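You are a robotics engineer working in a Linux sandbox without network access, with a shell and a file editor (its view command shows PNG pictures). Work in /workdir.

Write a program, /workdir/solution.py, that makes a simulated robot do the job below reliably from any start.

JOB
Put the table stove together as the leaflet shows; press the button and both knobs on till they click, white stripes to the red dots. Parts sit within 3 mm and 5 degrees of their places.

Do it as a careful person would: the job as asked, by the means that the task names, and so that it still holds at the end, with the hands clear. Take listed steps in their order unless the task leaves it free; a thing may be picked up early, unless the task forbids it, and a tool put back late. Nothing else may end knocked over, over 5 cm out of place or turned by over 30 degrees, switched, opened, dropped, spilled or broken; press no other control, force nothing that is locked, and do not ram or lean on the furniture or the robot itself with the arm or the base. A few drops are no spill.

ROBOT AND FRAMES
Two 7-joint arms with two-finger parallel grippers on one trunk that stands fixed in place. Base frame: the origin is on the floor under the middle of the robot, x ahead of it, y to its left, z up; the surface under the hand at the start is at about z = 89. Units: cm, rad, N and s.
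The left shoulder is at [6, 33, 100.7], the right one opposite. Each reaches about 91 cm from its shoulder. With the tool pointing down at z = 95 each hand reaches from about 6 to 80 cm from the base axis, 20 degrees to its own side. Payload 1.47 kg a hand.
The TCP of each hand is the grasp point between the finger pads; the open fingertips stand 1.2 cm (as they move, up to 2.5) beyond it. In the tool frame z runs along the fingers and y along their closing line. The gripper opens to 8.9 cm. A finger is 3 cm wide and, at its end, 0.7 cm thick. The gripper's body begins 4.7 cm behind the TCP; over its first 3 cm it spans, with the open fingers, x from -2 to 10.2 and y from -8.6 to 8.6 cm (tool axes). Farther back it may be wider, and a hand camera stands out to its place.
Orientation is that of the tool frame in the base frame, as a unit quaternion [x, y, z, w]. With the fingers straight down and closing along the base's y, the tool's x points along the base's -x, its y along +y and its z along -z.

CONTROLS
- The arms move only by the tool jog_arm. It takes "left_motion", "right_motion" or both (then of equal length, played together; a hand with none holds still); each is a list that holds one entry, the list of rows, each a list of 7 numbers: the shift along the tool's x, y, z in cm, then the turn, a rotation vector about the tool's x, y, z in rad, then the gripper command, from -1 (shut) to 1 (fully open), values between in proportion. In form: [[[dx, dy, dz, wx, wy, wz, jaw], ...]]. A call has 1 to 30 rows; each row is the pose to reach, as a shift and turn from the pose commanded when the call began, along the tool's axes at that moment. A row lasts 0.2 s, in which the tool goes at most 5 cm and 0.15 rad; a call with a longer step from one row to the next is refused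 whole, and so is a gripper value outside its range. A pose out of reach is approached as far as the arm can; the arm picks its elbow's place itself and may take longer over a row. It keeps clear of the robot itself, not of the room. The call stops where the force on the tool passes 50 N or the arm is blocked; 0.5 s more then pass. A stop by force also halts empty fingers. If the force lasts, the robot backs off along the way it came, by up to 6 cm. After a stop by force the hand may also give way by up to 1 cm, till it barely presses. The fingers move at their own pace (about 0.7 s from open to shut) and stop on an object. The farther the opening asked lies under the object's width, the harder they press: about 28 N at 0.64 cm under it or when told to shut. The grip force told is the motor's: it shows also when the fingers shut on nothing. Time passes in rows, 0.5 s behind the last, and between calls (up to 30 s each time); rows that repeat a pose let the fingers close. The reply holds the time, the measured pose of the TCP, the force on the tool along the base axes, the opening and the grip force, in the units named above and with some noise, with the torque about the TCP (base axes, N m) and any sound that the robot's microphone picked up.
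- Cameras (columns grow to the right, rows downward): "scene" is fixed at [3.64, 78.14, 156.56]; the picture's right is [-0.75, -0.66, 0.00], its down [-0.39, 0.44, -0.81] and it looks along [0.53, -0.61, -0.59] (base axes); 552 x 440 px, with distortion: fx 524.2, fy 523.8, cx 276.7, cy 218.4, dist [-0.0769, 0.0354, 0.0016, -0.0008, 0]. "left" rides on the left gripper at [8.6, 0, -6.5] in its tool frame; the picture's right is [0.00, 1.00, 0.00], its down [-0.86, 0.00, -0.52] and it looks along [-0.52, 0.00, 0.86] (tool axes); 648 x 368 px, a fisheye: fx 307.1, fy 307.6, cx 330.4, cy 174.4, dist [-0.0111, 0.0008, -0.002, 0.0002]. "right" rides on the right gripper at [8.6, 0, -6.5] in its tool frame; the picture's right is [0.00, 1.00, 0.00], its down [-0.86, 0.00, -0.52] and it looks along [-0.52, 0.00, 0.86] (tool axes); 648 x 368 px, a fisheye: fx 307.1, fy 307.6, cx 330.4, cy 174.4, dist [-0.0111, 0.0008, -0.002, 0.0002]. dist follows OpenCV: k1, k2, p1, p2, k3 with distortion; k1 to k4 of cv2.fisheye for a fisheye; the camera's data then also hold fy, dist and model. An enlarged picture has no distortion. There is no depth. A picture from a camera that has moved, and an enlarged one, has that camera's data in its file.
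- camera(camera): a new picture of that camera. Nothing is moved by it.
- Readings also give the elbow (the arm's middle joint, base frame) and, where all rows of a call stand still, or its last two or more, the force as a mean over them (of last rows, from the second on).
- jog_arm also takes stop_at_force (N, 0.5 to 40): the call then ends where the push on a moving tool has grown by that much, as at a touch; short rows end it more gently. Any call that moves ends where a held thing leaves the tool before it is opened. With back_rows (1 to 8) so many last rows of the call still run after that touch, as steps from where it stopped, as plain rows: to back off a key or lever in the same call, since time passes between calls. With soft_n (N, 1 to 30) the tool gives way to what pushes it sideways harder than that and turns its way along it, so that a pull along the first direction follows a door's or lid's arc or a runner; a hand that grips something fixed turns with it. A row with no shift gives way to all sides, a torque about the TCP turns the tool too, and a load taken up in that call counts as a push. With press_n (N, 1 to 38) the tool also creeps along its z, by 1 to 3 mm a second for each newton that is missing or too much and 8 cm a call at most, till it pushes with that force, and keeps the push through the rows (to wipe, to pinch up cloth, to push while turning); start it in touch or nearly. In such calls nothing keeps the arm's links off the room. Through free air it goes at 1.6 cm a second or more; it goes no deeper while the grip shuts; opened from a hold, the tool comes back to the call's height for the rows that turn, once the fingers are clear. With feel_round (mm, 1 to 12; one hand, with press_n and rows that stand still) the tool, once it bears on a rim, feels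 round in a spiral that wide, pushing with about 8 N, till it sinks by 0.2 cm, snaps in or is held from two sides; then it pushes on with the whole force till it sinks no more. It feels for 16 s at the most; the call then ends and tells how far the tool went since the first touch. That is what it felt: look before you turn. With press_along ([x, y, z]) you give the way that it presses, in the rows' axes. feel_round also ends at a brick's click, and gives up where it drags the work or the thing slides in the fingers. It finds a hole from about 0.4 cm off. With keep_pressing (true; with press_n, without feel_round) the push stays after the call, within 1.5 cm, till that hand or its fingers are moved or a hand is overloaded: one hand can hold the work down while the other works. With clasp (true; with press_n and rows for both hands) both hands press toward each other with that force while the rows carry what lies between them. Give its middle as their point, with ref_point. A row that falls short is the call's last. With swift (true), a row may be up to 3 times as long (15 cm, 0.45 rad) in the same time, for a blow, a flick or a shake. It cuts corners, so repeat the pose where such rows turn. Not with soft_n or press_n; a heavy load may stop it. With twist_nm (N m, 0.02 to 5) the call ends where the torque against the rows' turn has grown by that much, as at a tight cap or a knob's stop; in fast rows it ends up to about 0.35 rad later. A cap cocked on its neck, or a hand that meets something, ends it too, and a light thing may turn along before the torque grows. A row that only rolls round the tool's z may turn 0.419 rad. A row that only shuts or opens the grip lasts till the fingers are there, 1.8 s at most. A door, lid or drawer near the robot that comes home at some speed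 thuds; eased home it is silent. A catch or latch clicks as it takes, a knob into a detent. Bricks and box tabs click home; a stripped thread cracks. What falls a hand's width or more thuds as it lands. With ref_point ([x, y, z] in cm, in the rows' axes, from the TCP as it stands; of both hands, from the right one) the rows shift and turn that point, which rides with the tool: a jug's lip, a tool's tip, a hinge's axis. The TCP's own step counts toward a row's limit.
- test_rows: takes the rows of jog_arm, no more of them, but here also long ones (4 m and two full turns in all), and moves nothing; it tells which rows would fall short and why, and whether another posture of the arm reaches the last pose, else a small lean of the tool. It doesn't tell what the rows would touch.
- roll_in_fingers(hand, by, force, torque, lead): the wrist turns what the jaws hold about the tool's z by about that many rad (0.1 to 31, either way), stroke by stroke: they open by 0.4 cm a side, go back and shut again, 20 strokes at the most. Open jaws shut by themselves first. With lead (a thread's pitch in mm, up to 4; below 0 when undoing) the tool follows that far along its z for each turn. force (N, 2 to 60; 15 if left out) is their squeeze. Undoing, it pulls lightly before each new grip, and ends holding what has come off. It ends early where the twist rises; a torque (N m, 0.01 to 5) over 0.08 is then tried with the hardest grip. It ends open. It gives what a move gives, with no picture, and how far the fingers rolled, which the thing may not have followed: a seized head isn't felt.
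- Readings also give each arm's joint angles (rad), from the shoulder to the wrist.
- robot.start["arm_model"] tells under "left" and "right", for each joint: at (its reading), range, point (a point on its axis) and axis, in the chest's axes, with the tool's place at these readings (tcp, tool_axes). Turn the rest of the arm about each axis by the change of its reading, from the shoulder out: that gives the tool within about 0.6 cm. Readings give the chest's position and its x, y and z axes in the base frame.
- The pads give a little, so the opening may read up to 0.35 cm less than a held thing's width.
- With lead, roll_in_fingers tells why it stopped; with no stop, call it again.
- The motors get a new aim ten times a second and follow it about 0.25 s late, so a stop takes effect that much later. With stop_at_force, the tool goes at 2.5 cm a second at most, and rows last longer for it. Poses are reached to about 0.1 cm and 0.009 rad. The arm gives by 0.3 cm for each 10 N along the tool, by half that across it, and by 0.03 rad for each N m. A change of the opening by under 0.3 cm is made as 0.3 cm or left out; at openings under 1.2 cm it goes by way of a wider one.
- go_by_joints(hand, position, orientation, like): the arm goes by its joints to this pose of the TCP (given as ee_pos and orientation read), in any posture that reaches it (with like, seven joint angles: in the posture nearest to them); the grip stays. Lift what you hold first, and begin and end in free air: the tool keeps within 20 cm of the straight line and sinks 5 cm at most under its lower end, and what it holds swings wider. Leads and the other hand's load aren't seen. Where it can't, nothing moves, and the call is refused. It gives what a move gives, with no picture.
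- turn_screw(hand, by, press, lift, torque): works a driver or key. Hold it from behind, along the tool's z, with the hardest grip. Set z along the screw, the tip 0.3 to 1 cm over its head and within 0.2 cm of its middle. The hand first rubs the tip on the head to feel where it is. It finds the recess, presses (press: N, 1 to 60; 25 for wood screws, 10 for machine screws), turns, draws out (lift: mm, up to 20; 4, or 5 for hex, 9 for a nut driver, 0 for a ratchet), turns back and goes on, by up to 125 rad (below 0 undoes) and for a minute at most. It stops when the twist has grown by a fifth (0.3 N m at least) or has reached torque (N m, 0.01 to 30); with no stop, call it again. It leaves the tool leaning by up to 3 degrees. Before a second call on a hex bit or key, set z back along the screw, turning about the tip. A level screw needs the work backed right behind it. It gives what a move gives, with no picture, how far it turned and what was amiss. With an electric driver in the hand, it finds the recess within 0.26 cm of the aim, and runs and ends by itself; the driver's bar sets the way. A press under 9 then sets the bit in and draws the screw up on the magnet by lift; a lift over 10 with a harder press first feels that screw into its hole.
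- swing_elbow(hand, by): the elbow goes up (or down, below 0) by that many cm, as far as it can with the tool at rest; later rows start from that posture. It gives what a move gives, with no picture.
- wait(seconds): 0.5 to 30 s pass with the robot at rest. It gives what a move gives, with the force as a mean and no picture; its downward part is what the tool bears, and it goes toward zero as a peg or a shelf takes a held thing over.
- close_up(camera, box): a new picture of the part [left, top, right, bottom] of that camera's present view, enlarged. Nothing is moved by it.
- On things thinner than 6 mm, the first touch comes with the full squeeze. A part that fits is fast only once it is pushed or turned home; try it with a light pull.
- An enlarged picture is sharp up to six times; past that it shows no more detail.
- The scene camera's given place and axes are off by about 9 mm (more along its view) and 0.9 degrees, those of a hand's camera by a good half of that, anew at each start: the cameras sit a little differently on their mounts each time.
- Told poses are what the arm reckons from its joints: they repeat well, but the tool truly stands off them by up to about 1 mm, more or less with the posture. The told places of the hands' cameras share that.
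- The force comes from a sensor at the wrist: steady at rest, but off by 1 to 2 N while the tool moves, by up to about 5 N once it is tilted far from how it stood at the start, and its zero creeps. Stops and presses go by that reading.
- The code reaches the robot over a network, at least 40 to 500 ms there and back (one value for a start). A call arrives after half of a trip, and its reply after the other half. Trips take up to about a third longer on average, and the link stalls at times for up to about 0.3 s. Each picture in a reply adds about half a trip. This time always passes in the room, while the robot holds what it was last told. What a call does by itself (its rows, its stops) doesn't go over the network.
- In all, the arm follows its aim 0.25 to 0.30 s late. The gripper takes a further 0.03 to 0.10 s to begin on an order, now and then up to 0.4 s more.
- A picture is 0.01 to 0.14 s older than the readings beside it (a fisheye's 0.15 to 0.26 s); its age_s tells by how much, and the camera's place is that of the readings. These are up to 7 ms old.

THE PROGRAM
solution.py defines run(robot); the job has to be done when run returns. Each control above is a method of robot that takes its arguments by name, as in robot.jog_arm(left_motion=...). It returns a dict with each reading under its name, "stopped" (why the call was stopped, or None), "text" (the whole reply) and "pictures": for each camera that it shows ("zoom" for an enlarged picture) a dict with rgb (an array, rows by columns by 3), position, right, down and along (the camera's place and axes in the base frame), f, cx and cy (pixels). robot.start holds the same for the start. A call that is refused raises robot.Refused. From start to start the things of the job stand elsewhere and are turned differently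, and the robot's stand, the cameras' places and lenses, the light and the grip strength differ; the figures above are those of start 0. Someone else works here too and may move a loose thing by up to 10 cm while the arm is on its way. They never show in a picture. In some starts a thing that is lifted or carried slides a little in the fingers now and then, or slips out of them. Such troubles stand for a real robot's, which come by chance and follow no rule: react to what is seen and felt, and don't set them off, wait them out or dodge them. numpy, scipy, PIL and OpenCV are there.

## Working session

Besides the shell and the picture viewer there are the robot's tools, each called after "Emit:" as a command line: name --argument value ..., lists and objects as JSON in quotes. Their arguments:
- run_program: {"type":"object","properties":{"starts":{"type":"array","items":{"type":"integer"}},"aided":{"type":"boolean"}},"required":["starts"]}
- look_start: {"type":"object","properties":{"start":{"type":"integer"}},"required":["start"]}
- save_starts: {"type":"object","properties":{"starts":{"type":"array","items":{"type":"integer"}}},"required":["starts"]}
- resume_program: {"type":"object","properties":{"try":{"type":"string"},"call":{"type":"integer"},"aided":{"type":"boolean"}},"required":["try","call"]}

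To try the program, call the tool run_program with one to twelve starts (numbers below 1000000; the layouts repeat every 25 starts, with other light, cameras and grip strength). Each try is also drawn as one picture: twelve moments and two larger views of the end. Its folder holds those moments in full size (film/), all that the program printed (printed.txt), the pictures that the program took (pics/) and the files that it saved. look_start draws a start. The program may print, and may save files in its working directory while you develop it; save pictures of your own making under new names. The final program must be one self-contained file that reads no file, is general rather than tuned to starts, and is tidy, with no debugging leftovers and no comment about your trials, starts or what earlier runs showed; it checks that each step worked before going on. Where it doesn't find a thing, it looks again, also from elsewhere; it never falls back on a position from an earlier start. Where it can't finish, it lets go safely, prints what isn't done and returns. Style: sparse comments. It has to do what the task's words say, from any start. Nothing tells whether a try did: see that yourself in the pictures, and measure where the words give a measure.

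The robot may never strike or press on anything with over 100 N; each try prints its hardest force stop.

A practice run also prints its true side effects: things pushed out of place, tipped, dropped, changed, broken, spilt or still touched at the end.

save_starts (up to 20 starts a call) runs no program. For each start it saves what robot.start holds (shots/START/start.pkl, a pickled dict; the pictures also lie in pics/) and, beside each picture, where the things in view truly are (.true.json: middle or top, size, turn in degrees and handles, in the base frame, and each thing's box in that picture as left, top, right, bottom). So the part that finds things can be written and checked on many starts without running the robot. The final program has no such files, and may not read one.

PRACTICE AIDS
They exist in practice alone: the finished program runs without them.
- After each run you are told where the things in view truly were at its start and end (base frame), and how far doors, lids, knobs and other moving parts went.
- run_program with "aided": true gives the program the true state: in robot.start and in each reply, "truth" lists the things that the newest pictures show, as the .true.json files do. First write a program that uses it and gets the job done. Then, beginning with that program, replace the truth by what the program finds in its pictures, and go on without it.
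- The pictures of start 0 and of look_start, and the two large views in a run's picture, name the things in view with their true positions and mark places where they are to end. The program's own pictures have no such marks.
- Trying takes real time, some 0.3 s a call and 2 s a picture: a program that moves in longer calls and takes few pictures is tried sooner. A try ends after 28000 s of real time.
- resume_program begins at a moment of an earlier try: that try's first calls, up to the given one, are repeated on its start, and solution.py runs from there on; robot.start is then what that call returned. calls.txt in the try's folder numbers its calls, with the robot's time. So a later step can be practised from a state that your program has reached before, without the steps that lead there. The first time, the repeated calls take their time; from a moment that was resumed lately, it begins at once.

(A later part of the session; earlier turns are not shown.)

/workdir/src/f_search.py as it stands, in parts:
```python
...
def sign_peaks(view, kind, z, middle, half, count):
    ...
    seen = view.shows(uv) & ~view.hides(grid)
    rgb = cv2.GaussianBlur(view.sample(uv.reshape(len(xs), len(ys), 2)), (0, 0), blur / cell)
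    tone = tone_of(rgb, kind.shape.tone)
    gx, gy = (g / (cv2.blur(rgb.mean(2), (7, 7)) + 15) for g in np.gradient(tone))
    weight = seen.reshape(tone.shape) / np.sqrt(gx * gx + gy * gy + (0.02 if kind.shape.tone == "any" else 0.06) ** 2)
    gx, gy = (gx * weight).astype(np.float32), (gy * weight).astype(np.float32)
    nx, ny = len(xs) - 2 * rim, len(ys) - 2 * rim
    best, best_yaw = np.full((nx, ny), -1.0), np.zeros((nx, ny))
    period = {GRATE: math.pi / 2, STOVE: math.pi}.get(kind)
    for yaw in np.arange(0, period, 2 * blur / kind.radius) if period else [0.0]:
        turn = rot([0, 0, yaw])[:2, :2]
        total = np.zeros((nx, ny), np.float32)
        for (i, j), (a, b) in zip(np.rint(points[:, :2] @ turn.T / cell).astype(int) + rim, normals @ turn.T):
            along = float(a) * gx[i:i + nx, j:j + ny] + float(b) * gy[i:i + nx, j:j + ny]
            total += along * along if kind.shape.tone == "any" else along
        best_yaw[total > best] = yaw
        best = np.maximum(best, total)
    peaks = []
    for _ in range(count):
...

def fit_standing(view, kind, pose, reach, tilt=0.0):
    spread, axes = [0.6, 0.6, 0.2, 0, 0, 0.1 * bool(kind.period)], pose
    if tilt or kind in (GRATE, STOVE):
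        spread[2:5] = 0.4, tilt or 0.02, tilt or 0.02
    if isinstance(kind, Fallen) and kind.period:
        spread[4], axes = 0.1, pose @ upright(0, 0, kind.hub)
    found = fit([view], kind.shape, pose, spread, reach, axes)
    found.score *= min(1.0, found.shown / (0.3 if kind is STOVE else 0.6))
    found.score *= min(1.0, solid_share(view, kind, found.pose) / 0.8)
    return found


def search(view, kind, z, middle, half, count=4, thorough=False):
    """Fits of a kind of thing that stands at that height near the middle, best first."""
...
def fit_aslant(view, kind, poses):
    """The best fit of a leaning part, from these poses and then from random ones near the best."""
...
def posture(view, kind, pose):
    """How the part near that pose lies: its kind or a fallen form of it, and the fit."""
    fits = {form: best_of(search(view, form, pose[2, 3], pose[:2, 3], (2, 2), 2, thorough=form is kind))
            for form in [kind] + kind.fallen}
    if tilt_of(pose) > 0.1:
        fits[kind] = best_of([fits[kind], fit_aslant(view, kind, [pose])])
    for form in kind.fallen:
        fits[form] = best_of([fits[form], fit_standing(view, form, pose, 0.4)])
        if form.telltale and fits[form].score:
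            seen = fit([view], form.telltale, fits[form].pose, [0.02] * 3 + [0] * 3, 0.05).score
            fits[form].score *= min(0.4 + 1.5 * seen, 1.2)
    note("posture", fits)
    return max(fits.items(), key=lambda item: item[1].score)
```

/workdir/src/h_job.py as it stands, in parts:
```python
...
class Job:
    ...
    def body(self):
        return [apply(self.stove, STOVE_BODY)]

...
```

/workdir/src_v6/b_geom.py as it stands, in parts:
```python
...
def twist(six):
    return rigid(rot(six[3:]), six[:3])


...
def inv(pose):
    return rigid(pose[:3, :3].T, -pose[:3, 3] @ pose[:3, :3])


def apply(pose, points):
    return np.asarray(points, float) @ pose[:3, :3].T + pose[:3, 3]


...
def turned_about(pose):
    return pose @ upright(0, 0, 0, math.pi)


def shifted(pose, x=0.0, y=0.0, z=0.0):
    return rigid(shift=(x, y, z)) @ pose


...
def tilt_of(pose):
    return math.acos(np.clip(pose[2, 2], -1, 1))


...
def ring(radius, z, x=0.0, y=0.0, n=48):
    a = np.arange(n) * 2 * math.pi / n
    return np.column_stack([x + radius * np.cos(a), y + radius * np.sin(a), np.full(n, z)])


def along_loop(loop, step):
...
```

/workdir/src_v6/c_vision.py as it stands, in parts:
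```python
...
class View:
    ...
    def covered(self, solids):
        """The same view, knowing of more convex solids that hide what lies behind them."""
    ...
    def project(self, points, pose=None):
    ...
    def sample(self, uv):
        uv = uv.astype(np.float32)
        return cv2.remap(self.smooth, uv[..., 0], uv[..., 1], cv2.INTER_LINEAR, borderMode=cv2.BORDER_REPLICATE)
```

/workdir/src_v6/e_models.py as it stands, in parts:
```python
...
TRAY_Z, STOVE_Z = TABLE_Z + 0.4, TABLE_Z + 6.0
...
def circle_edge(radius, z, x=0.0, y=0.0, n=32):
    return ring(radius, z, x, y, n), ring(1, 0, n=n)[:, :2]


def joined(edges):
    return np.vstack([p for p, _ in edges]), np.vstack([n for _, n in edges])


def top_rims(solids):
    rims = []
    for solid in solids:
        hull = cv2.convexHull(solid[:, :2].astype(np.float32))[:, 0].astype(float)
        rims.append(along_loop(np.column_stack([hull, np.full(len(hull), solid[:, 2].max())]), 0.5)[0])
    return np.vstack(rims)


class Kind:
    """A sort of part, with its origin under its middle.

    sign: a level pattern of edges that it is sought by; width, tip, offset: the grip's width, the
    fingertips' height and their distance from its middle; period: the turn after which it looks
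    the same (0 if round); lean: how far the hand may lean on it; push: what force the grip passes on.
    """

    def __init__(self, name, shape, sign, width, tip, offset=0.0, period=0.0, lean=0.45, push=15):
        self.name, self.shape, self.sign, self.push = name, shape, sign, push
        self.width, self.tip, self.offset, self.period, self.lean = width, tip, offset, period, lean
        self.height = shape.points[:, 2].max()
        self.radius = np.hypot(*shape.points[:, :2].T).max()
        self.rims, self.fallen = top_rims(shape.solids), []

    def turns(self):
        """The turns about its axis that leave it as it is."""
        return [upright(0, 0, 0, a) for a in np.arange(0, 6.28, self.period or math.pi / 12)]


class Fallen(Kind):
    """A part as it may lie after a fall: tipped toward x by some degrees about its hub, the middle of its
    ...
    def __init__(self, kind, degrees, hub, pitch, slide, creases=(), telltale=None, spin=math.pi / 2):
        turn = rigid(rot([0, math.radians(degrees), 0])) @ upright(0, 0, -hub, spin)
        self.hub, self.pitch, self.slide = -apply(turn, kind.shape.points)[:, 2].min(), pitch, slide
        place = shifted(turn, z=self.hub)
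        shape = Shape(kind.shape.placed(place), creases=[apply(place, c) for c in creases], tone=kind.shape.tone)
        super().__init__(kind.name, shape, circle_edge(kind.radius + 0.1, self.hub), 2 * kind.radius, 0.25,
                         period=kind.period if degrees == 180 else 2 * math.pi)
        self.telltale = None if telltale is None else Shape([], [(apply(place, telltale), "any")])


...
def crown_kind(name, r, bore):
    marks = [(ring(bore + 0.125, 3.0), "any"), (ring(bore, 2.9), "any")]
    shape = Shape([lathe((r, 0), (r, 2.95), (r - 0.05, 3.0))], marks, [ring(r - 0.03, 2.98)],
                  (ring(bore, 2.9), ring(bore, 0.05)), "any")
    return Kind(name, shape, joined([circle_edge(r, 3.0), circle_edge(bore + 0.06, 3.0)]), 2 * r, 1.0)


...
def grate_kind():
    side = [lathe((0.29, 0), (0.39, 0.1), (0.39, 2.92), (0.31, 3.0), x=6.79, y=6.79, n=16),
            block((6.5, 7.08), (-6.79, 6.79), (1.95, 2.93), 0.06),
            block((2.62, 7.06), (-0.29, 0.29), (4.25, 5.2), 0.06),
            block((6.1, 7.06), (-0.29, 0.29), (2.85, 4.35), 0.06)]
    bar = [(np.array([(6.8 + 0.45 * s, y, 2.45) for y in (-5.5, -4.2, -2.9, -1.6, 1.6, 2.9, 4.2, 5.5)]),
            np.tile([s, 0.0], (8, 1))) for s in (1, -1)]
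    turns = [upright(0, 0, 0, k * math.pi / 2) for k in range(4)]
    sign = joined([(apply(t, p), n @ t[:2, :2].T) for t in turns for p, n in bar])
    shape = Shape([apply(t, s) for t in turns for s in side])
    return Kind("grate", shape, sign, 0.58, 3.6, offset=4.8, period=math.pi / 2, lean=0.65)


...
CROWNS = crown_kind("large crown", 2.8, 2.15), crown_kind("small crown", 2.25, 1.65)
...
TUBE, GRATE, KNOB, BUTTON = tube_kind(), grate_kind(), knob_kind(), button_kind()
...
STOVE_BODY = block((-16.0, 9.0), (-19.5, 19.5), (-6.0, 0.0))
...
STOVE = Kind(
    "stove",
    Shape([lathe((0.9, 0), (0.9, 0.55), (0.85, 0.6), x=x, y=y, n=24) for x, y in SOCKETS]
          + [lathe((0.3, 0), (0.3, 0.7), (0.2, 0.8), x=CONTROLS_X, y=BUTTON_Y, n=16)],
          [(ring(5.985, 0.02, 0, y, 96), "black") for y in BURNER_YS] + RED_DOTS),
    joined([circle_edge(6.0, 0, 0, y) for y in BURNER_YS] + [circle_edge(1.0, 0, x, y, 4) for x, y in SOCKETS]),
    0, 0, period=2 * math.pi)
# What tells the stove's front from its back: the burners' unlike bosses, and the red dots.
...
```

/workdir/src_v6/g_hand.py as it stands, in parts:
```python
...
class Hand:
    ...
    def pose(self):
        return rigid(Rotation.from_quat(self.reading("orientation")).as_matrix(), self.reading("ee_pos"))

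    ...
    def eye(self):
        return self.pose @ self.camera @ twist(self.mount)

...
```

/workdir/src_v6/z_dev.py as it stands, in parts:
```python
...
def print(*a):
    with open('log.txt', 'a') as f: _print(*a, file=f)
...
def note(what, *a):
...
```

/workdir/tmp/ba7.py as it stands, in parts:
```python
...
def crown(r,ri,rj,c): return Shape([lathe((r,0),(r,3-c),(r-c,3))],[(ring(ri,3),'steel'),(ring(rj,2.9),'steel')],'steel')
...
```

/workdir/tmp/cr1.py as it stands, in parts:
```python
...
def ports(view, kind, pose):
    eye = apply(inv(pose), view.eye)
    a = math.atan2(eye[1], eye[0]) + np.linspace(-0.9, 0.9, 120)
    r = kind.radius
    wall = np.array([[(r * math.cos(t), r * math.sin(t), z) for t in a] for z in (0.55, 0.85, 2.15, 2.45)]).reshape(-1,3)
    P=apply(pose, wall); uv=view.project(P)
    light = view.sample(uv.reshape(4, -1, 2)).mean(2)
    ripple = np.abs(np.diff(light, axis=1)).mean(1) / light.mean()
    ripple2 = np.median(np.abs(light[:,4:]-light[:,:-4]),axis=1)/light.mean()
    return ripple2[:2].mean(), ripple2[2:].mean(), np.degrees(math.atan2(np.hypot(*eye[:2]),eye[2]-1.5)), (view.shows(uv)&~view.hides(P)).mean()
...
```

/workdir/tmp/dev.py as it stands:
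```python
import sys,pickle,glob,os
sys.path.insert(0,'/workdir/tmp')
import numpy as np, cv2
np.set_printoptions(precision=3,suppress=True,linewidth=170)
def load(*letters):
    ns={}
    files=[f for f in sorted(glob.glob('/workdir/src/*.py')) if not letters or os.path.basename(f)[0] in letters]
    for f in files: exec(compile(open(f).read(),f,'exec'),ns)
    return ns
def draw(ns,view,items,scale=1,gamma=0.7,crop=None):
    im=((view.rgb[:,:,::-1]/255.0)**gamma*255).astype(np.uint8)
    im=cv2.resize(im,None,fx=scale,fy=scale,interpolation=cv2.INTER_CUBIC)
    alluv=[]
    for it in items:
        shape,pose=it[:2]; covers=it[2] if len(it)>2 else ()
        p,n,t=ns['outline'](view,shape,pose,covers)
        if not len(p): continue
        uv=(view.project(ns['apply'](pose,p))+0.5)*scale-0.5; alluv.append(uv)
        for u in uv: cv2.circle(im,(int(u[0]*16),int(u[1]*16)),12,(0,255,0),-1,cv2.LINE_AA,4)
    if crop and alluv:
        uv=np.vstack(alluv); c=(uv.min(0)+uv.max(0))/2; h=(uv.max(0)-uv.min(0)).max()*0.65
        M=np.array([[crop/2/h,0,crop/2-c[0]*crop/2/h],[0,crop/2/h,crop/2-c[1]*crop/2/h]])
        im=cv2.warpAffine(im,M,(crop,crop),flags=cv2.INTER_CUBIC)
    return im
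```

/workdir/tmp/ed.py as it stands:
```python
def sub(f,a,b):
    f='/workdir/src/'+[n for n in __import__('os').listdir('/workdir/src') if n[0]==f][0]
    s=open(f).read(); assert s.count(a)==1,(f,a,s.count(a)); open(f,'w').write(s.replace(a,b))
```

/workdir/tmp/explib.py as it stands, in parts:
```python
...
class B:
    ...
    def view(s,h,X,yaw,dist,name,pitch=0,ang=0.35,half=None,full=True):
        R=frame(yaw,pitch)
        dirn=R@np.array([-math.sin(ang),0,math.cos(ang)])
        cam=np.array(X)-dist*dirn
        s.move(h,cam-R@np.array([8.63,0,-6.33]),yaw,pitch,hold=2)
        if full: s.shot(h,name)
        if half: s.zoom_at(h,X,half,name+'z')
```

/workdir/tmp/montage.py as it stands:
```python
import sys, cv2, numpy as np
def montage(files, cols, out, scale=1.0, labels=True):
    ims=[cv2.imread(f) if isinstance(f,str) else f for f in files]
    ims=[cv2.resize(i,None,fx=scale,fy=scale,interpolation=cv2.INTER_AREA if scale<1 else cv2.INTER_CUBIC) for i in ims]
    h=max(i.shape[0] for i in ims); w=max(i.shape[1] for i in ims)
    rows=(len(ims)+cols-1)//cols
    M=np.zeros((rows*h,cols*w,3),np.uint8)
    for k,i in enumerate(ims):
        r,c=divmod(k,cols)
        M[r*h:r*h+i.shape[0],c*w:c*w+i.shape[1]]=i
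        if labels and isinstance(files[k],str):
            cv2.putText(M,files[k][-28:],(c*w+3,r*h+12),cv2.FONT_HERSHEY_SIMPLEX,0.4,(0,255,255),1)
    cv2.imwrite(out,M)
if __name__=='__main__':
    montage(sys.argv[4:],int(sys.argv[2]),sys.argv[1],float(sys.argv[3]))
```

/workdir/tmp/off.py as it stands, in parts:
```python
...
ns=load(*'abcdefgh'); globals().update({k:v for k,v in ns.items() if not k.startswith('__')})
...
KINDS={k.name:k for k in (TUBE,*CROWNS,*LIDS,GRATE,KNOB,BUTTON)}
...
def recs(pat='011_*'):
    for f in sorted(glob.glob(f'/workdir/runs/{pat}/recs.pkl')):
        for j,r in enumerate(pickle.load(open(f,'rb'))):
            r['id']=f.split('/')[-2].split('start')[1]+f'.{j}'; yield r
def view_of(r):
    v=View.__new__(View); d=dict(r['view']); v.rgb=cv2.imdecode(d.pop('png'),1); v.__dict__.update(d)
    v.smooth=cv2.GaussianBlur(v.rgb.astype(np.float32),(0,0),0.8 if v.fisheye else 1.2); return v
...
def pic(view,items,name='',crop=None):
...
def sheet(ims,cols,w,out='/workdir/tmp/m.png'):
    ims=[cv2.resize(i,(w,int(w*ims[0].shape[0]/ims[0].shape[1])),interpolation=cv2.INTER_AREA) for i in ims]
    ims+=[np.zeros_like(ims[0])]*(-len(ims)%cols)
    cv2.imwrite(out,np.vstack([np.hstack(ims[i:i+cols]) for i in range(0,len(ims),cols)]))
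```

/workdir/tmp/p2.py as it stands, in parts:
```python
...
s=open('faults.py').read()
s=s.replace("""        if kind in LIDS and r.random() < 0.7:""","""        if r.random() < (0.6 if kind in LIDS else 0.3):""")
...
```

View /workdir/tmp/m.png

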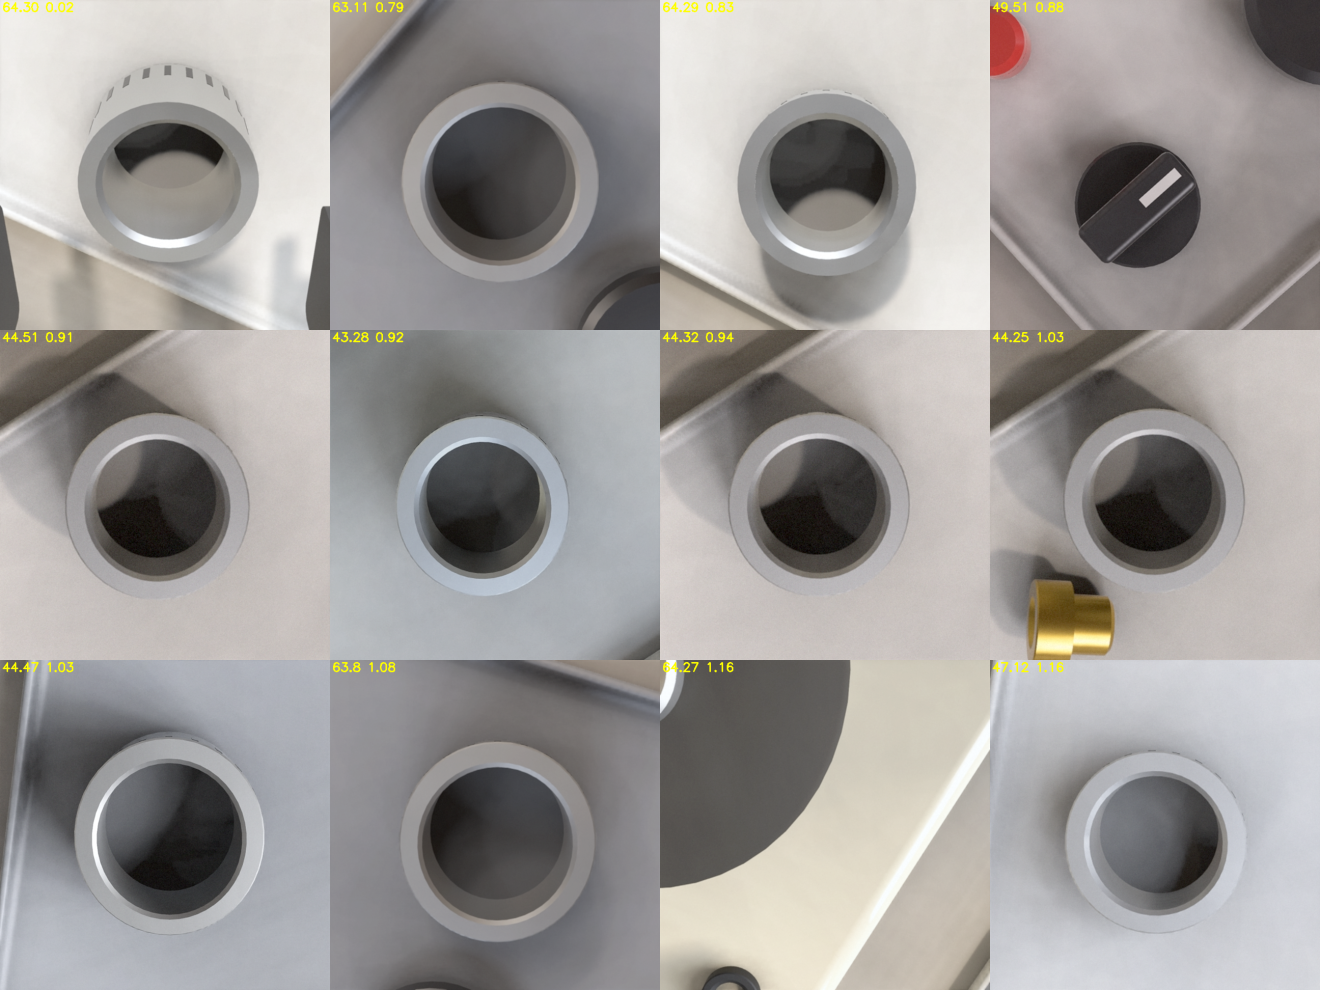

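```bash
cd /workdir/tmp && cat > e5.py <<'EOF'
from ed import sub
sub('e','''    sign: a level pattern of edges that it is sought by; width, tip, offset: the grip's width, the
    fingertips' height and their distance from its middle; period: the turn after which it looks
    the same (0 if round); lean: how far the hand may lean on it; push: what force the grip passes on.
    """

    def __init__(self, name, shape, sign, width, tip, offset=0.0, period=0.0, lean=0.45, push=15):
        self.name, self.shape, self.sign, self.push = name, shape, sign, push
''','''    sign: a level pattern of edges that it is sought by, turned through sweep; width, tip, offset: the grip's
    width, the fingertips' height and their distance from its middle; period: the turn after which it looks
    the same (0 if round); lean: how far the hand may lean on it; push: what force the grip passes on.
    """

    def __init__(self, name, shape, sign, width, tip, offset=0.0, sweep=0.0, period=0.0, lean=0.45, push=15):
        self.name, self.shape, self.sign, self.sweep, self.push = name, shape, sign, sweep, push
''')
sub('e','self.rims, self.fallen = top_rims(shape.solids), []','self.rims, self.fallen, self.place = top_rims(shape.solids), [], np.eye(4)')
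sub('e','''        super().__init__(kind.name, shape, circle_edge(kind.radius + 0.1, self.hub), 2 * kind.radius, 0.25,
                         period=kind.period if degrees == 180 else 2 * math.pi)
''','''        super().__init__(kind.name, shape, circle_edge(kind.radius + 0.1, self.hub), 2 * kind.radius,
                         max(0.25, self.hub - 1.6), period=kind.period if degrees == 180 else 2 * math.pi)
        self.place = place
''')
sub('e','''    return Kind(name, shape, joined([circle_edge(r, 3.0), circle_edge(bore + 0.06, 3.0)]), 2 * r, 1.0)
''','''    kind = Kind(name, shape, joined([circle_edge(r, 3.0), circle_edge(bore + 0.06, 3.0)]), 2 * r, 1.0)
    lying = Fallen(kind, 90, 1.5, -0.1, 0.4)
    points, ways = along_loop(np.array([(1.5, -r, r), (1.5, r, r), (-1.5, r, r), (-1.5, -r, r)]), 0.5)
    lying.sign, lying.sweep = (points, ways[:, 1::-1] * (1, -1)), math.pi
    kind.fallen = [lying, Fallen(kind, 180, 1.5, -0.3, 0.0, [ring(r, 0), ring(bore + 0.125, 0)])]
    return kind
''')
sub('e','offset=4.8, period=math.pi / 2, lean=0.65)','offset=4.8, sweep=math.pi / 2, period=math.pi / 2, lean=0.65)')
sub('e','    0, 0, period=2 * math.pi)','    0, 0, sweep=math.pi, period=2 * math.pi)')
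sub('f','''    period = {GRATE: math.pi / 2, STOVE: math.pi}.get(kind)
    for yaw in np.arange(0, period, 2 * blur / kind.radius) if period else [0.0]:
''','''    for yaw in np.arange(0, kind.sweep, 2 * blur / kind.radius) if kind.sweep else [0.0]:
''')
sub('f','''def fit_standing(''','''def ports_end(view, crown, pose):
    """1 where a crown's flame ports are seen near its top, -1 near its foot, else 0."""
    x, y, _ = apply(inv(pose), view.eye)
    arc = math.atan2(y, x) + np.linspace(-0.9, 0.9, 120)
    wall = [(crown.radius * math.cos(a), crown.radius * math.sin(a), z) for z in (0.55, 0.85, 2.15, 2.45) for a in arc]
    light = view.sample(view.project(apply(pose, wall)).reshape(2, 2, -1, 2).reshape(4, -1, 2)).mean(2)
    foot, top = np.median(np.abs(light[:, 4:] - light[:, :-4]), axis=1).reshape(2, 2).mean(1) / light.mean()
    return int(top > 2 * foot + 0.03) - int(foot > 2 * top + 0.03)


def fit_standing(''')
sub('f','.reshape(2, 2, -1, 2).reshape(4, -1, 2)','.reshape(4, -1, 2)')
sub('f','''    note("posture", fits)
''','''    for form, found in fits.items() if kind in CROWNS else ():
        end = found.score and ports_end(view, kind, found.pose @ form.place)
        if end < 0 and form.period:
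            found.pose = turned_about(found.pose)
        elif end < 0 or (end == 0 and form is not kind):
            found.score = 0.0
    note("posture", fits)
''')
EOF
python3 e5.py; cat > cr2.py <<'EOF'
from off import *
import time
log=[]
ns['note']=lambda w,*a: log.append([round(float(f.score),2) for f in a[0].values()])
for pat in ('03[2-7]*',):
  for r in recs(pat):
    if r['what']=='examine' and 'crown' in r['kind'] and r['found'] is not None:
        v=view_of(r); k=KINDS[r['kind']]; t=time.time()
        form,f=posture(v,k,shifted(r['found'],0.2,0.1))
        print(r['id'],log[-1],'' if form is k else 'FALLEN',round(time.time()-t,1),end=' | ')
EOF
python3 cr2.py
```

```text
43.67 [0.81, 0.0, 0.0]  0.9 | 43.68 [0.59, 0.0, 0.0]  1.5 | 43.71 [0.74, 0.0, 0.0]  1.2 | 43.72 [0.81, 0.0, 0.0]  1.1 | 46.74 [0.79, 0.0, 0.0]  0.8 | 46.75 [0.7, 0.0, 0.0]  1.6 | 46.78 [0.77, 0.0, 0.0]  1.0 | 46.79 [0.68, 0.0, 0.0]  1.3 | 44.28 [0.79, 0.0, 0.0]  1.1 | 44.29 [0.83, 0.0, 0.0]  1.1 | 44.32 [0.75, 0.0, 0.0]  1.0 | 44.33 [0.87, 0.0, 0.0]  1.2 | 48.53 [0.8, 0.0, 0.0]  1.3 | 48.54 [0.66, 0.0, 0.0]  1.5 | 48.57 [0.79, 0.0, 0.0]  1.0 | 48.58 [0.7, 0.0, 0.0]  1.1 | 44.21 [0.79, 0.0, 0.0]  1.0 | 44.22 [0.83, 0.0, 0.0]  1.2 | 44.25 [0.74, 0.0, 0.0]  1.1 | 44.26 [0.87, 0.3, 0.0]  1.1 | 48.16 [0.78, 0.0, 0.0]  1.1 | 48.17 [0.68, 0.0, 0.0]  1.6 | 48.20 [0.77, 0.0, 0.0]  1.0 | 48.21 [0.73, 0.0, 0.0]  0.9 | 40.25 [0.71, 0.0, 0.0]  1.1 | 40.26 [0.66, 0.0, 0.0]  1.4 | 40.29 [0.76, 0.0, 0.0]  1.0 | 40.30 [0.66, 0.0, 0.0]  1.4 | 43.22 [0.79, 0.0, 0.0]  1.1 | 43.24 [0.8, 0.0, 0.0]  1.0 | 43.25 [0.79, 0.0, 0.0]  1.1 | 43.28 [0.75, 0.0, 0.0]  1.1 | 43.29 [0.79, 0.0, 0.0]  1.1 | 44.47 [0.79, 0.0, 0.0]  1.1 | 44.48 [0.69, 0.0, 0.0]  1.5 | 44.51 [0.75, 0.0, 0.0]  1.2 | 44.52 [0.88, 0.35, 0.0]  1.2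 | 46.23 [0.76, 0.0, 0.0]  0.9 | 46.24 [0.66, 0.0, 0.0]  1.5 | 46.27 [0.79, 0.0, 0.0]  1.0 | 46.28 [0.72, 0.0, 0.0]  1.1 | 45.8 [0.78, 0.0, 0.0]  0.7 | 45.9 [0.69, 0.0, 0.0]  1.5 | 45.12 [0.76, 0.0, 0.0]  1.1 | 45.13 [0.67, 0.0, 0.0]  1.4 | 47.8 [0.72, 0.0, 0.0]  1.2 | 47.9 [0.71, 0.0, 0.0]  0.8 | 47.12 [0.68, 0.0, 0.0]  1.4 | 47.13 [0.68, 0.0, 0.0]  1.5 | 49.8 [0.81, 0.0, 0.0]  1.1 | 49.9 [0.68, 0.0, 0.0]  1.4 | 49.12 [0.8, 0.0, 0.0]  1.1 | 49.13 [0.76, 0.0, 0.0]  1.1 | 62.8 [0.82, 0.0, 0.0]  0.8 | 62.9 [0.82, 0.0, 0.0]  1.2 | 62.12 [0.83, 0.0, 0.0]  1.0 | 62.13 [0.83, 0.0, 0.0]  1.1 | 63.8 [0.8, 0.0, 0.0]  1.1 | 63.9 [0.72, 0.0, 0.0]  1.6 | 63.11 [0.72, 0.0, 0.0]  0.8 | 63.12 [0.73, 0.0, 0.0]  1.1 | 63.15 [0.75, 0.0, 0.0]  1.1 | 63.16 [0.69, 0.0, 0.0]  1.2 | 64.8 [0.73, 0.0, 0.0]  1.0 | 64.9 [0.61, 0.0, 0.0]  1.4 | 64.12 [0.7, 0.0, 0.0]  1.2 | 64.13 [0.7, 0.0, 0.0]  1.3 | 49.34 [0.77, 0.0, 0.0]  0.8 | 49.35 [0.68, 0.0, 0.0]  1.6 | 49.37 [0.76, 0.0, 0.0]  2.1 | 49.39 [0.8, 0.31, 0.0]  2.4 | 49.40 [0.78, 0.0, 0.0]  2.9 | 49.43 [0.8, 0.0, 0.0]  1.0 | 49.44 [0.76, 0.0, 0.0]  1.0 | 49.49 [0.15, 0.0, 0.0]  1.5 | 49.51 [0.16, 0.0, 0.0]  1.5 | 62.26 [0.81, 0.0, 0.0]  0.7 | 62.27 [0.81, 0.0, 0.0]  0.8 | 62.29 [0.8, 0.27, 0.0]  1.6 | 62.30 [0.83, 0.0, 0.0]  1.8 | 62.33 [0.82, 0.0, 0.0]  1.0 | 62.34 [0.84, 0.0, 0.0]  1.2 | 62.36 [0.13, 0.0, 0.0]  2.6 | 62.38 [0.76, 0.0, 0.0]  1.0 | 62.39 [0.79, 0.28, 0.0]  1.2 | 64.15 [0.76, 0.0, 0.0]  1.0 | 64.16 [0.62, 0.0, 0.0]  1.4 | 64.18 [0.1, 0.0, 0.0]  2.1 | 64.20 [0.75, 0.0, 0.0]  1.4 | 64.21 [0.8, 0.0, 0.0]  1.7 | 64.24 [0.7, 0.0, 0.0]  1.5 | 64.25 [0.69, 0.0, 0.0]  2.0 | 64.27 [0.06, 0.0, 0.0]  2.1 | 64.29 [0.56, 0.0, 0.0]  1.3 | 64.30 [0.0, 0.0, 0.59] FALLEN 1.3 | 
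```

```bash
cd /workdir/tmp && cat > e6.py <<'EOF'
from ed import sub
sub('e','''    lying = Fallen(kind, 90, 1.5, -0.1, 0.4)
''','''    kind.fallen = lying, flipped = [Fallen(kind, 90, 1.5, -0.1, 0.4), Fallen(kind, 180, 1.5, -0.3, 0.0)]
''')
sub('e','''    lying.sign, lying.sweep = (points, ways[:, 1::-1] * (1, -1)), math.pi
    kind.fallen = [lying, Fallen(kind, 180, 1.5, -0.3, 0.0, [ring(r, 0), ring(bore + 0.125, 0)])]
''','''    lying.sign, lying.sweep, flipped.shape = (points, ways[:, 1::-1] * (1, -1)), math.pi, shape
''')
EOF
python3 e6.py; cat > cr3.py <<'EOF'
from off import *
import time
log=[]
ns['note']=lambda w,*a: log.append([round(float(f.score),2) for f in a[0].values()])
ims=[]
for r in recs('037_start64'):
    if r['id'] in ('64.29','64.30'):
        v=view_of(r); k=KINDS[r['kind']]
        form,f=posture(v,k,shifted(r['found'],0.2,0.1)); print(r['id'],log[-1])
for r in recs('037_start49'):
    if r['what']=='survey' and r['kind']=='small crown':
        v=view_of(r); k=KINDS[r['kind']]
        T=[t for t in r['truth'] or [] if 'small burner crown' in t['name']]
        if not T: print(r['id'],'no truth'); continue
        c=np.array(T[0]['centre']); t=time.time()
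        fs=search(v,k,89.3,c[:2],(12,12),4)
        near=min(fs,key=lambda f:np.hypot(*(f.pose[:2,3]-c[:2]))) if fs else None
        if near is None: continue
        g=fit_aslant(v,k,[near.pose @ twist([0, 0, 0.4, *lean]) for lean in ring(0.3, 0, n=6)])
        print(r['id'],c,T[0]['tilt'],[(round(f.score,2),round(np.hypot(*(f.pose[:2,3]-c[:2])),1)) for f in fs],round(g.score,2),apply(g.pose,k.shape.middle).round(1),round(np.degrees(tilt_of(g.pose))),round(time.time()-t,1))
        ims.append(pic(v,[(k.shape,g.pose)],r['id'],crop=c))
sheet(ims[:8],4,300)
EOF
python3 cr3.py
```

```text
64.29 [0.56, 0.0, 0.0]
64.30 [0.0, 0.0, 0.67]
49.46 [ 62.7 -15.3  91.2] 21 [(0.55, np.float64(0.0)), (0.37, np.float64(3.3)), (0.36, np.float64(10.5)), (0.32, np.float64(14.6))] 0.85 [ 62.8 -15.2  90.7] 22 0.5
49.47 [ 62.7 -15.3  91.2] 21 [(0.74, np.float64(0.3)), (0.42, np.float64(2.4)), (0.4, np.float64(15.1)), (0.34, np.float64(2.0))] 0.89 [ 62.8 -14.9  90.7] 18 0.1
49.48 [ 62.7 -15.3  91.2] 21 [(0.56, np.float64(0.0)), (0.38, np.float64(14.4)), (0.37, np.float64(3.3)), (0.33, np.float64(10.6))] 0.87 [ 62.8 -15.2  90.9] 21 0.3
49.50 [ 62.7 -15.3  91.2] 21 [(0.59, np.float64(0.0)), (0.37, np.float64(14.8)), (0.32, np.float64(3.3)), (0.29, np.float64(10.5))] 0.86 [ 62.7 -15.1  90.7] 20 0.3
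49.52 [ 62.7 -15.3  91.2] 21 [(0.6, np.float64(0.1)), (0.35, np.float64(3.3)), (0.34, np.float64(14.6)), (0.33, np.float64(10.5))] 0.86 [ 62.7 -15.2  90.8] 20 0.3
49.53 [ 62.7 -15.3  91.2] 21 [(0.7, np.float64(0.3)), (0.36, np.float64(2.0)), (0.36, np.float64(2.4)), (0.31, np.float64(15.2))] 0.86 [ 62.8 -15.   90.8] 19 0.1
```

View /workdir/tmp/m.png

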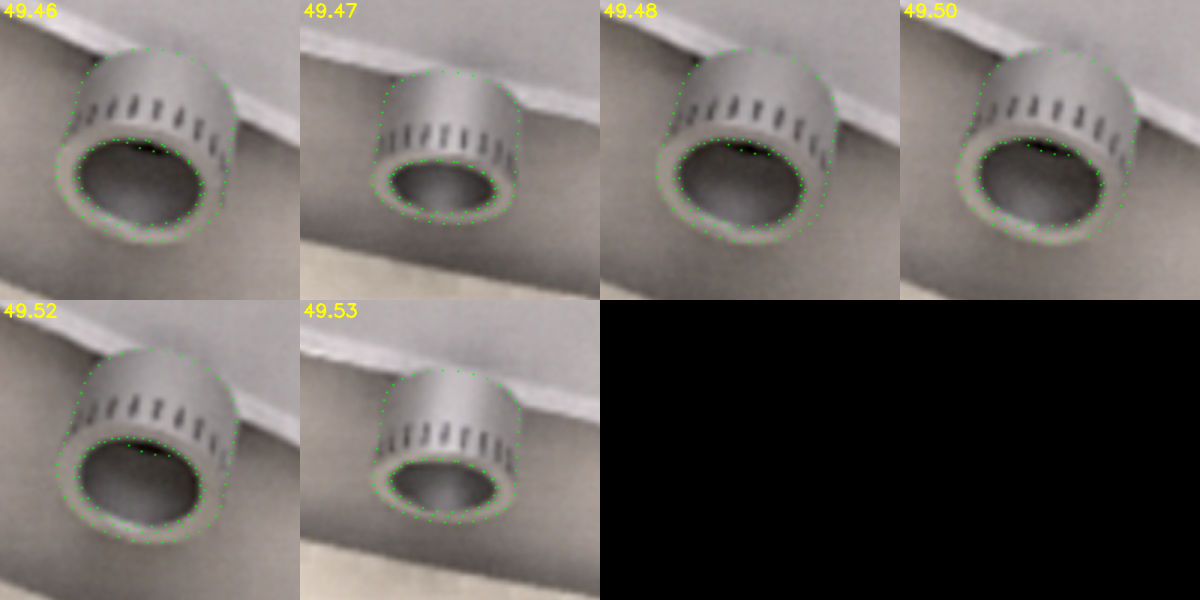

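```bash
cd /workdir && awk '/STEP small crown/,/STEP large lid/' runs/037_start49/log.txt | cut -c1-180 | head -50; cd tmp; cat > cr4.py <<'EOF'
from off import *
for r in recs('037_start49'):
    if r['what']=='survey' and r['kind']=='small crown':
        v=view_of(r); k=KINDS[r['kind']]
        st=r['stove']; vb=v.covered([apply(st,STOVE_BODY)])
        for w in (v,vb):
            fs=search(w,k,89.3,(62,-22),(30,25),4)
            print(r['id'],[(round(f.score,2),round(f.shown,2),round(float(np.hypot(*(f.pose[:2,3]-(62.7,-15.3)))),1)) for f in fs])
EOF
python3 cr4.py
```

```text
STEP small crown on the stove's right call 338 t 703.7
 survey 0.87(60.8,-21.8,89.3) 0.46(53.8,-32.2,89.3)
 examine 0.79 [ 60.78 -21.84  89.45]
 examine 0.76 [ 60.8  -21.81  89.43]
 examined 0.96 [ 60.748 -21.84   89.349  -0.004   0.013   0.001] TRUE d=[0.033 0.035 0.051] yaw -4.0 tilt 0
 gripped right w 4.48 F 27.7 turn 0.06 lean 0.24 gap 2.64
 held 0.84 0.84 [ 0.073 -0.025  0.099  0.001 -0.006  0.   ] w 4.48 TRUE d=[ 0.008  0.033 -0.04 ] yaw -4.0 tilt 0
     357 jog_arm ['heard: thud']
INJECT drop at [ 63.87 -13.09 102.89] stove [ -4.292 -23.279   7.925]
TROUBLE at call 358 [ 63.87 -13.09 102.89] w 0.0
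       large burner crown [69.6, 19.9, 96.5] -143.0 0
       small burner crown [62.7, -15.3, 91.2] -94.0 21
       large burner crown [69.6, 19.9, 96.5] -143.0 0
       small burner crown [62.7, -15.3, 91.2] -94.0 21
small crown on the stove's right: the right hand stopped short: INJECTED slip
 survey 0.48(53.8,-31.4,89.3)
 survey 
 survey 0.45(53.7,-31.3,89.3)
 examine 0.14 [ 52.15 -31.84  89.25]
 survey 0.49(53.8,-31.3,89.3)
 examine 0.12 [ 51.84 -31.54  89.45]
 survey 0.45(53.8,-31.4,89.3)
 survey 
GAVE UP the small crown on the stove's right could not be put on
DOUBTFUL
STEP large lid on the stove's left call 387 t 812.1
49.46 [(0.63, np.float64(1.0), 33.2), (0.59, np.float64(1.0), 30.3), (0.56, np.float64(1.0), 31.9), (0.47, np.float64(1.0), 18.4)]
49.46 [(0.63, np.float64(1.0), 33.2), (0.59, np.float64(1.0), 30.3), (0.56, np.float64(1.0), 31.9), (0.47, np.float64(1.0), 18.4)]
49.47 [(0.54, np.float64(1.0), 32.4), (0.42, np.float64(1.0), 19.1), (0.4, np.float64(1.0), 18.2), (0.39, np.float64(1.0), 16.2)]
49.47 [(0.54, np.float64(1.0), 32.4), (0.42, np.float64(1.0), 19.1), (0.4, np.float64(1.0), 18.2), (0.39, np.float64(1.0), 16.2)]
49.48 [(0.62, np.float64(1.0), 33.1), (0.61, np.float64(1.0), 30.3), (0.57, np.float64(1.0), 31.9), (0.45, np.float64(1.0), 18.4)]
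49.48 [(0.62, np.float64(1.0), 33.1), (0.61, np.float64(1.0), 30.3), (0.57, np.float64(1.0), 31.9), (0.45, np.float64(1.0), 18.4)]
49.50 [(0.62, np.float64(1.0), 33.1), (0.6, np.float64(1.0), 30.3), (0.54, np.float64(1.0), 31.9), (0.47, np.float64(1.0), 18.3)]
49.50 [(0.62, np.float64(1.0), 33.1), (0.6, np.float64(1.0), 30.3), (0.54, np.float64(1.0), 31.9), (0.47, np.float64(1.0), 18.3)]
49.52 [(0.62, np.float64(1.0), 30.3), (0.62, np.float64(1.0), 33.1), (0.56, np.float64(1.0), 31.9), (0.45, np.float64(1.0), 18.4)]
49.52 [(0.62, np.float64(1.0), 30.3), (0.62, np.float64(1.0), 33.1), (0.56, np.float64(1.0), 31.9), (0.45, np.float64(1.0), 18.4)]
49.53 [(0.57, np.float64(1.0), 32.4), (0.45, np.float64(1.0), 18.2), (0.44, np.float64(1.0), 19.1), (0.39, np.float64(1.0), 16.3)]
49.53 [(0.57, np.float64(1.0), 32.4), (0.45, np.float64(1.0), 18.2), (0.44, np.float64(1.0), 19.1), (0.39, np.float64(1.0), 16.3)]
```

```bash
cd /workdir && awk '/STEP knob/,/STEP button/' runs/037_start49/log.txt | grep -v "^       " | cut -c1-170 | head -70; grep -h "stove knob" runs/03[2-7]*/log.txt | awk '{print $NF}' | sort -n | uniq -c
```

```text
STEP knob on the stove's left call 628 t 1306.9
 survey 0.88(52.3,36.5,89.3)
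 posture [0.85, 0.36, 0.34, 0.53]
 examine 0.85 [52.31 36.5  89.4 ]
 posture [0.93, 0.48, 0.31, 0.35]
 examine 0.93 [52.3  36.48 89.44]
 examined 0.95 [52.307 36.488 89.435  0.     0.     0.018] TRUE d=[-0.107  0.012 -0.04 ] yaw 1.0 tilt 0
 gripped left w 1.2 F 28.1 turn -0.06 lean 0.00 gap 1.12
 held 0.89 0.89 [-0.018 -0.05  -0.024 -0.001  0.003  0.001] w 1.2 TRUE d=[-0.078  0.041  0.013] yaw 1.0 tilt 0
INJECT drop at [ 54.36  27.38 101.16] stove [-15.528  16.688   6.171]
TROUBLE at call 646 [ 54.36  27.38 101.16] w 0.0
knob on the stove's left: the left hand stopped short: INJECTED slip
 posture [0.0, 0.05, 0.0, 0.03]
 examine 0.05 [54.21 26.86 94.99]
 survey 0.88(53.3,32.7,89.3) 0.72(53.3,32.2,89.3) 0.69(43.5,16.2,89.3) 0.58(43.8,17.2,89.3) 0.95(53.3,32.9,89.3) 0.60(43.4,15.3,89.3) 0.54(43.4,16.6,89.3) 0.65(53.2,32.4,
 posture [0.91, 0.43, 0.4, 0.83]
 examine 0.91 [53.19 32.07 90.06]
 posture [0.57, 0.52, 0.4, 0.68]
 examine 0.68 [53.23 32.19 89.58]
 examined 0.9 [53.212 32.228 88.811  0.054 -0.05   1.091] TRUE d=[-0.095 -0.045  1.282] yaw -3.0 tilt 0
 gripped left w 3.44 F 27.6 turn -0.47 lean 0.29 gap 1.16
 tipped left cost 21.7 [-10.5   0. ] [-0.024 -0.014 -0.177] turn -0.96 w 3.44 q [-0.115  0.223  0.188  2.093  1.44   1.082 -2.238] elbow [ 17.59  33.3  128.1 ]
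 posture [0.13, 0.45, 0.22, 0.13]
 examine 0.45 [58.19 10.61 94.94]
 survey 0.57(43.4,3.8,89.3) 0.50(43.8,3.5,89.3) 0.55(43.4,3.6,89.3) 0.88(58.3,10.5,94.9) 0.47(57.3,12.0,95.0) 0.53(65.5,16.7,95.0) 0.50(57.2,11.9,95.0) 0.49(66.9,4.1,95.0
 posture [0.18, 0.45, 0.25, 0.2]
 examine 0.45 [58.35 10.63 95.  ]
 survey 0.60(43.4,3.9,89.3) 0.57(43.4,3.8,89.3) 0.48(43.7,3.9,89.3) 0.90(58.2,10.5,94.9) 0.49(67.3,3.8,95.0) 0.57(52.4,23.1,95.0) 0.51(75.4,-5.9,95.0) 0.49(58.0,11.0,95.0
 posture [0.14, 0.53, 0.25, 0.2]
 examine 0.53 [58.33 10.63 94.98]
 posture [0.18, 0.64, 0.27, 0.21]
 examine 0.64 [58.14 10.56 94.88]
 examined 0.66 [58.152 10.562 94.921  0.011  0.008  1.973] TRUE d=[-0.017  0.039  0.077] yaw -67.0 tilt 90
 gripped right w 2.41 F 27.7 turn -0.29 lean 0.19 gap 0.4
TROUBLE at call 711 [58.4  10.67 97.88] w 2.41
knob on the stove's left: the grip is 2.4 cm wide
 posture [0.12, 0.59, 0.2, 0.14]
 examine 0.59 [58.47  9.93 94.9 ]
 posture [0.19, 0.75, 0.26, 0.39]
 examine 0.75 [58.49  9.91 94.94]
 examined 0.8 [58.449  9.962 94.9    0.039 -0.012  1.968] TRUE d=[-0.036  0.084  0.079] yaw -67.0 tilt 89
 gripped left w 3.33 F 27.9 turn -0.75 lean 0.13 gap 0.67
     732 jog_arm ['TOUCH']
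 tipped left cost 22.1 [-10.5   0. ] [ 0.041 -0.074  0.877] turn -0.95 w 3.33 q [-0.529  0.257  0.658  2.087  1.374  0.979 -2.204] elbow [ 17.49  36.01 128.01]
 posture [0.66, 0.29, 0.68, 0.9]
 examine 0.9 [58.84 10.1  95.01]
 posture [0.24, 0.27, 0.48, 0.9]
 examine 0.9 [58.79 10.17 95.02]
 examined 0.8 [58.744 10.154 94.937 -0.006  0.003  0.035] TRUE d=[0.052 0.039 0.053] yaw -87.0 tilt 180
 gripped right w 3.36 F 28.0 turn -0.66 lean 0.30 gap 1.97
 tipped right cost 9.21 [-12.4 -13.5] [-0.016 -0.022 -0.174] turn 0.73 w 3.36 q [-0.01   0.155  0.311  2.187  1.681  0.852 -2.276] elbow [ 15.5  -31.51 128.9 ]
 posture [0.19, 0.35, 0.82, 0.25]
 examine 0.82 [56.63 -2.54 94.99]
 posture [0.3, 0.39, 0.98, 0.26]
 examine 0.98 [56.6  -2.47 94.96]
 examined 0.98 [56.605 -2.541 94.872 -0.015  0.009  1.306] TRUE d=[ 0.064  0.489 -0.317] yaw -15.0 tilt 129
 gripped right w 3.36 F 28.2 turn 0.76 lean 0.22 gap 0.38
 tipped right cost 9.27 [-12.4 -13.5] [ 0.008  0.022 -0.235] turn 0.73 w 3.36 q [-0.257  0.178  0.572  2.182  1.646  0.812 -2.272] elbow [ 15.89 -32.7  128.79]
 posture [0.82, 0.33, 0.39, 0.39]
 examine 0.82 [56.11 -3.2  95.01]
 posture [0.87, 0.34, 0.37, 0.39]
 examine 0.87 [56.1  -3.19 95.02]
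 examined 0.96 [56.111 -3.194 95.027  0.     0.     2.848] TRUE d=[-0.111  0.094 -0.032] yaw 163.0 tilt 0
 gripped left w 1.2 F 27.6 turn 0.32 lean 0.00 gap 1.95
 held 0.19 0.82 [ 0.087  0.034 -0.497  0.002  0.053 -0.007] w 1.2 TRUE d=[-0.061  0.079  0.025] yaw 163.0 tilt 1
 held 1.04 1.04 [-0.018  0.     0.017 -0.    -0.009 -0.002] w 1.2 TRUE d=[-0.057  0.023  0.011] yaw 232.0 tilt 2
 stove 0.91 0.1 [0.002 0.051 0.007 0.    0.    0.001]
 lowered [ 0.036  0.017 -0.013] F [-0.3  0.4  2. ] w 1.2
 posture [0.81, 0.34, 0.34, 0.41]
 examine 0.81 [56.19 -3.22 95.  ]
     70 0
      4 15
      4 89
      2 90
     16 129
     10 169
      2 170
      2 174
      2 180
```

```bash
cd /workdir/tmp && cat ev_po3.py; cat > e7.py <<'EOF'
from ed import sub
sub('h','''        for kind in dict.fromkeys([s.kind for s in self.todo] + forms):
            for found in search(view.covered(self.body()), kind, spot[2, 3] - 0.1, spot[:2, 3] + (5, 0), (30, 25)):
''','''        for kind in dict.fromkeys([s.kind for s in self.todo] + forms):
            count = 10 if fallen and kind in forms else 4
            for found in search(view.covered(self.body()), kind, TRAY_Z - 0.1, spot[:2, 3] + (5, 0), (30, 25), count):
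''')
sub('f','def search(view, kind, z, middle, half, count=4, thorough=False):','def search(view, kind, z, middle, half, count, thorough=False):')
sub('h','cost += sum(2 * (tool','cost += sum(4 * (tool')
EOF
python3 e7.py; grep -n "spot = upright" ../src/h_job.py; grep -h "posture" ../runs/03[2-7]*/log.txt | python3 -c "
import sys,re
rows=[eval(re.sub(r'np.float64','',l.split('posture')[1])) for l in sys.stdin]
import collections
for n in (2,3,4):
    R=[r for r in rows if len(r)==n and r[0]>0.48 and r[0]>=max(r[1:])]
    R.sort(key=lambda r:r[0]-max(r[1:])); print(n,len(R),R[:8])
"
```

```text
from ev_po import *
from multiprocessing import Pool
import sys,collections
def one(a):
    r,kn,t=a; k=KINDS[kn]; v=view_of(r); z=95 if t['centre'][2]>93 else 89.3
    got={}; ns['note']=lambda w,f=None,*a: got.update(f) if w=='posture' else None
    form,f=posture(v,k,upright(*t['centre'][:2],z))
    return kn[-6:].strip()[-4:],round(t['tilt']/5)*5,r['id'],[round(float(x.score),2) for x in got.values()],([k]+k.fallen).index(form)
if __name__=='__main__':
    L=[(r,k.name,t) for r,k,t in labelled(sys.argv[1]) if k.fallen]
    with Pool(4) as p: R=p.map(one,L)
    G=collections.defaultdict(list)
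    for r in R: G[r[:2]].append(r)
    for g,rs in sorted(G.items()):
        c=collections.Counter(r[4] for r in rs); w=c.most_common(1)[0][0]
        rs.sort(key=lambda r:r[3][w]-max(x for i,x in enumerate(r[3]) if i!=w))
        print(g,dict(c),[(r[2],r[3]) for r in rs[:3]],'min',min(r[3][w] for r in rs))
239:        spot = upright(*(self.middle + (x, y, TRAY_Z - STOVE_Z)))
2 129 [[0.68, 0.66], [0.73, 0.7], [0.85, 0.62], [0.74, 0.5], [0.79, 0.54], [0.79, 0.53], [0.88, 0.62], [0.84, 0.58]]
3 209 [[0.89, 0.32, 0.81], [0.9, 0.3, 0.82], [0.88, 0.6, 0.79], [0.91, 0.5, 0.81], [0.94, 0.4, 0.83], [0.62, 0.4, 0.49], [0.85, 0.68, 0.36], [0.89, 0.68, 0.38]]
4 84 [[0.91, 0.43, 0.4, 0.83], [0.92, 0.44, 0.54, 0.73], [0.77, 0.3, 0.36, 0.52], [0.76, 0.42, 0.3, 0.5], [0.77, 0.42, 0.28, 0.51], [0.82, 0.34, 0.39, 0.55], [0.74, 0.44, 0.28, 0.47], [0.79, 0.44, 0.36, 0.52]]
```

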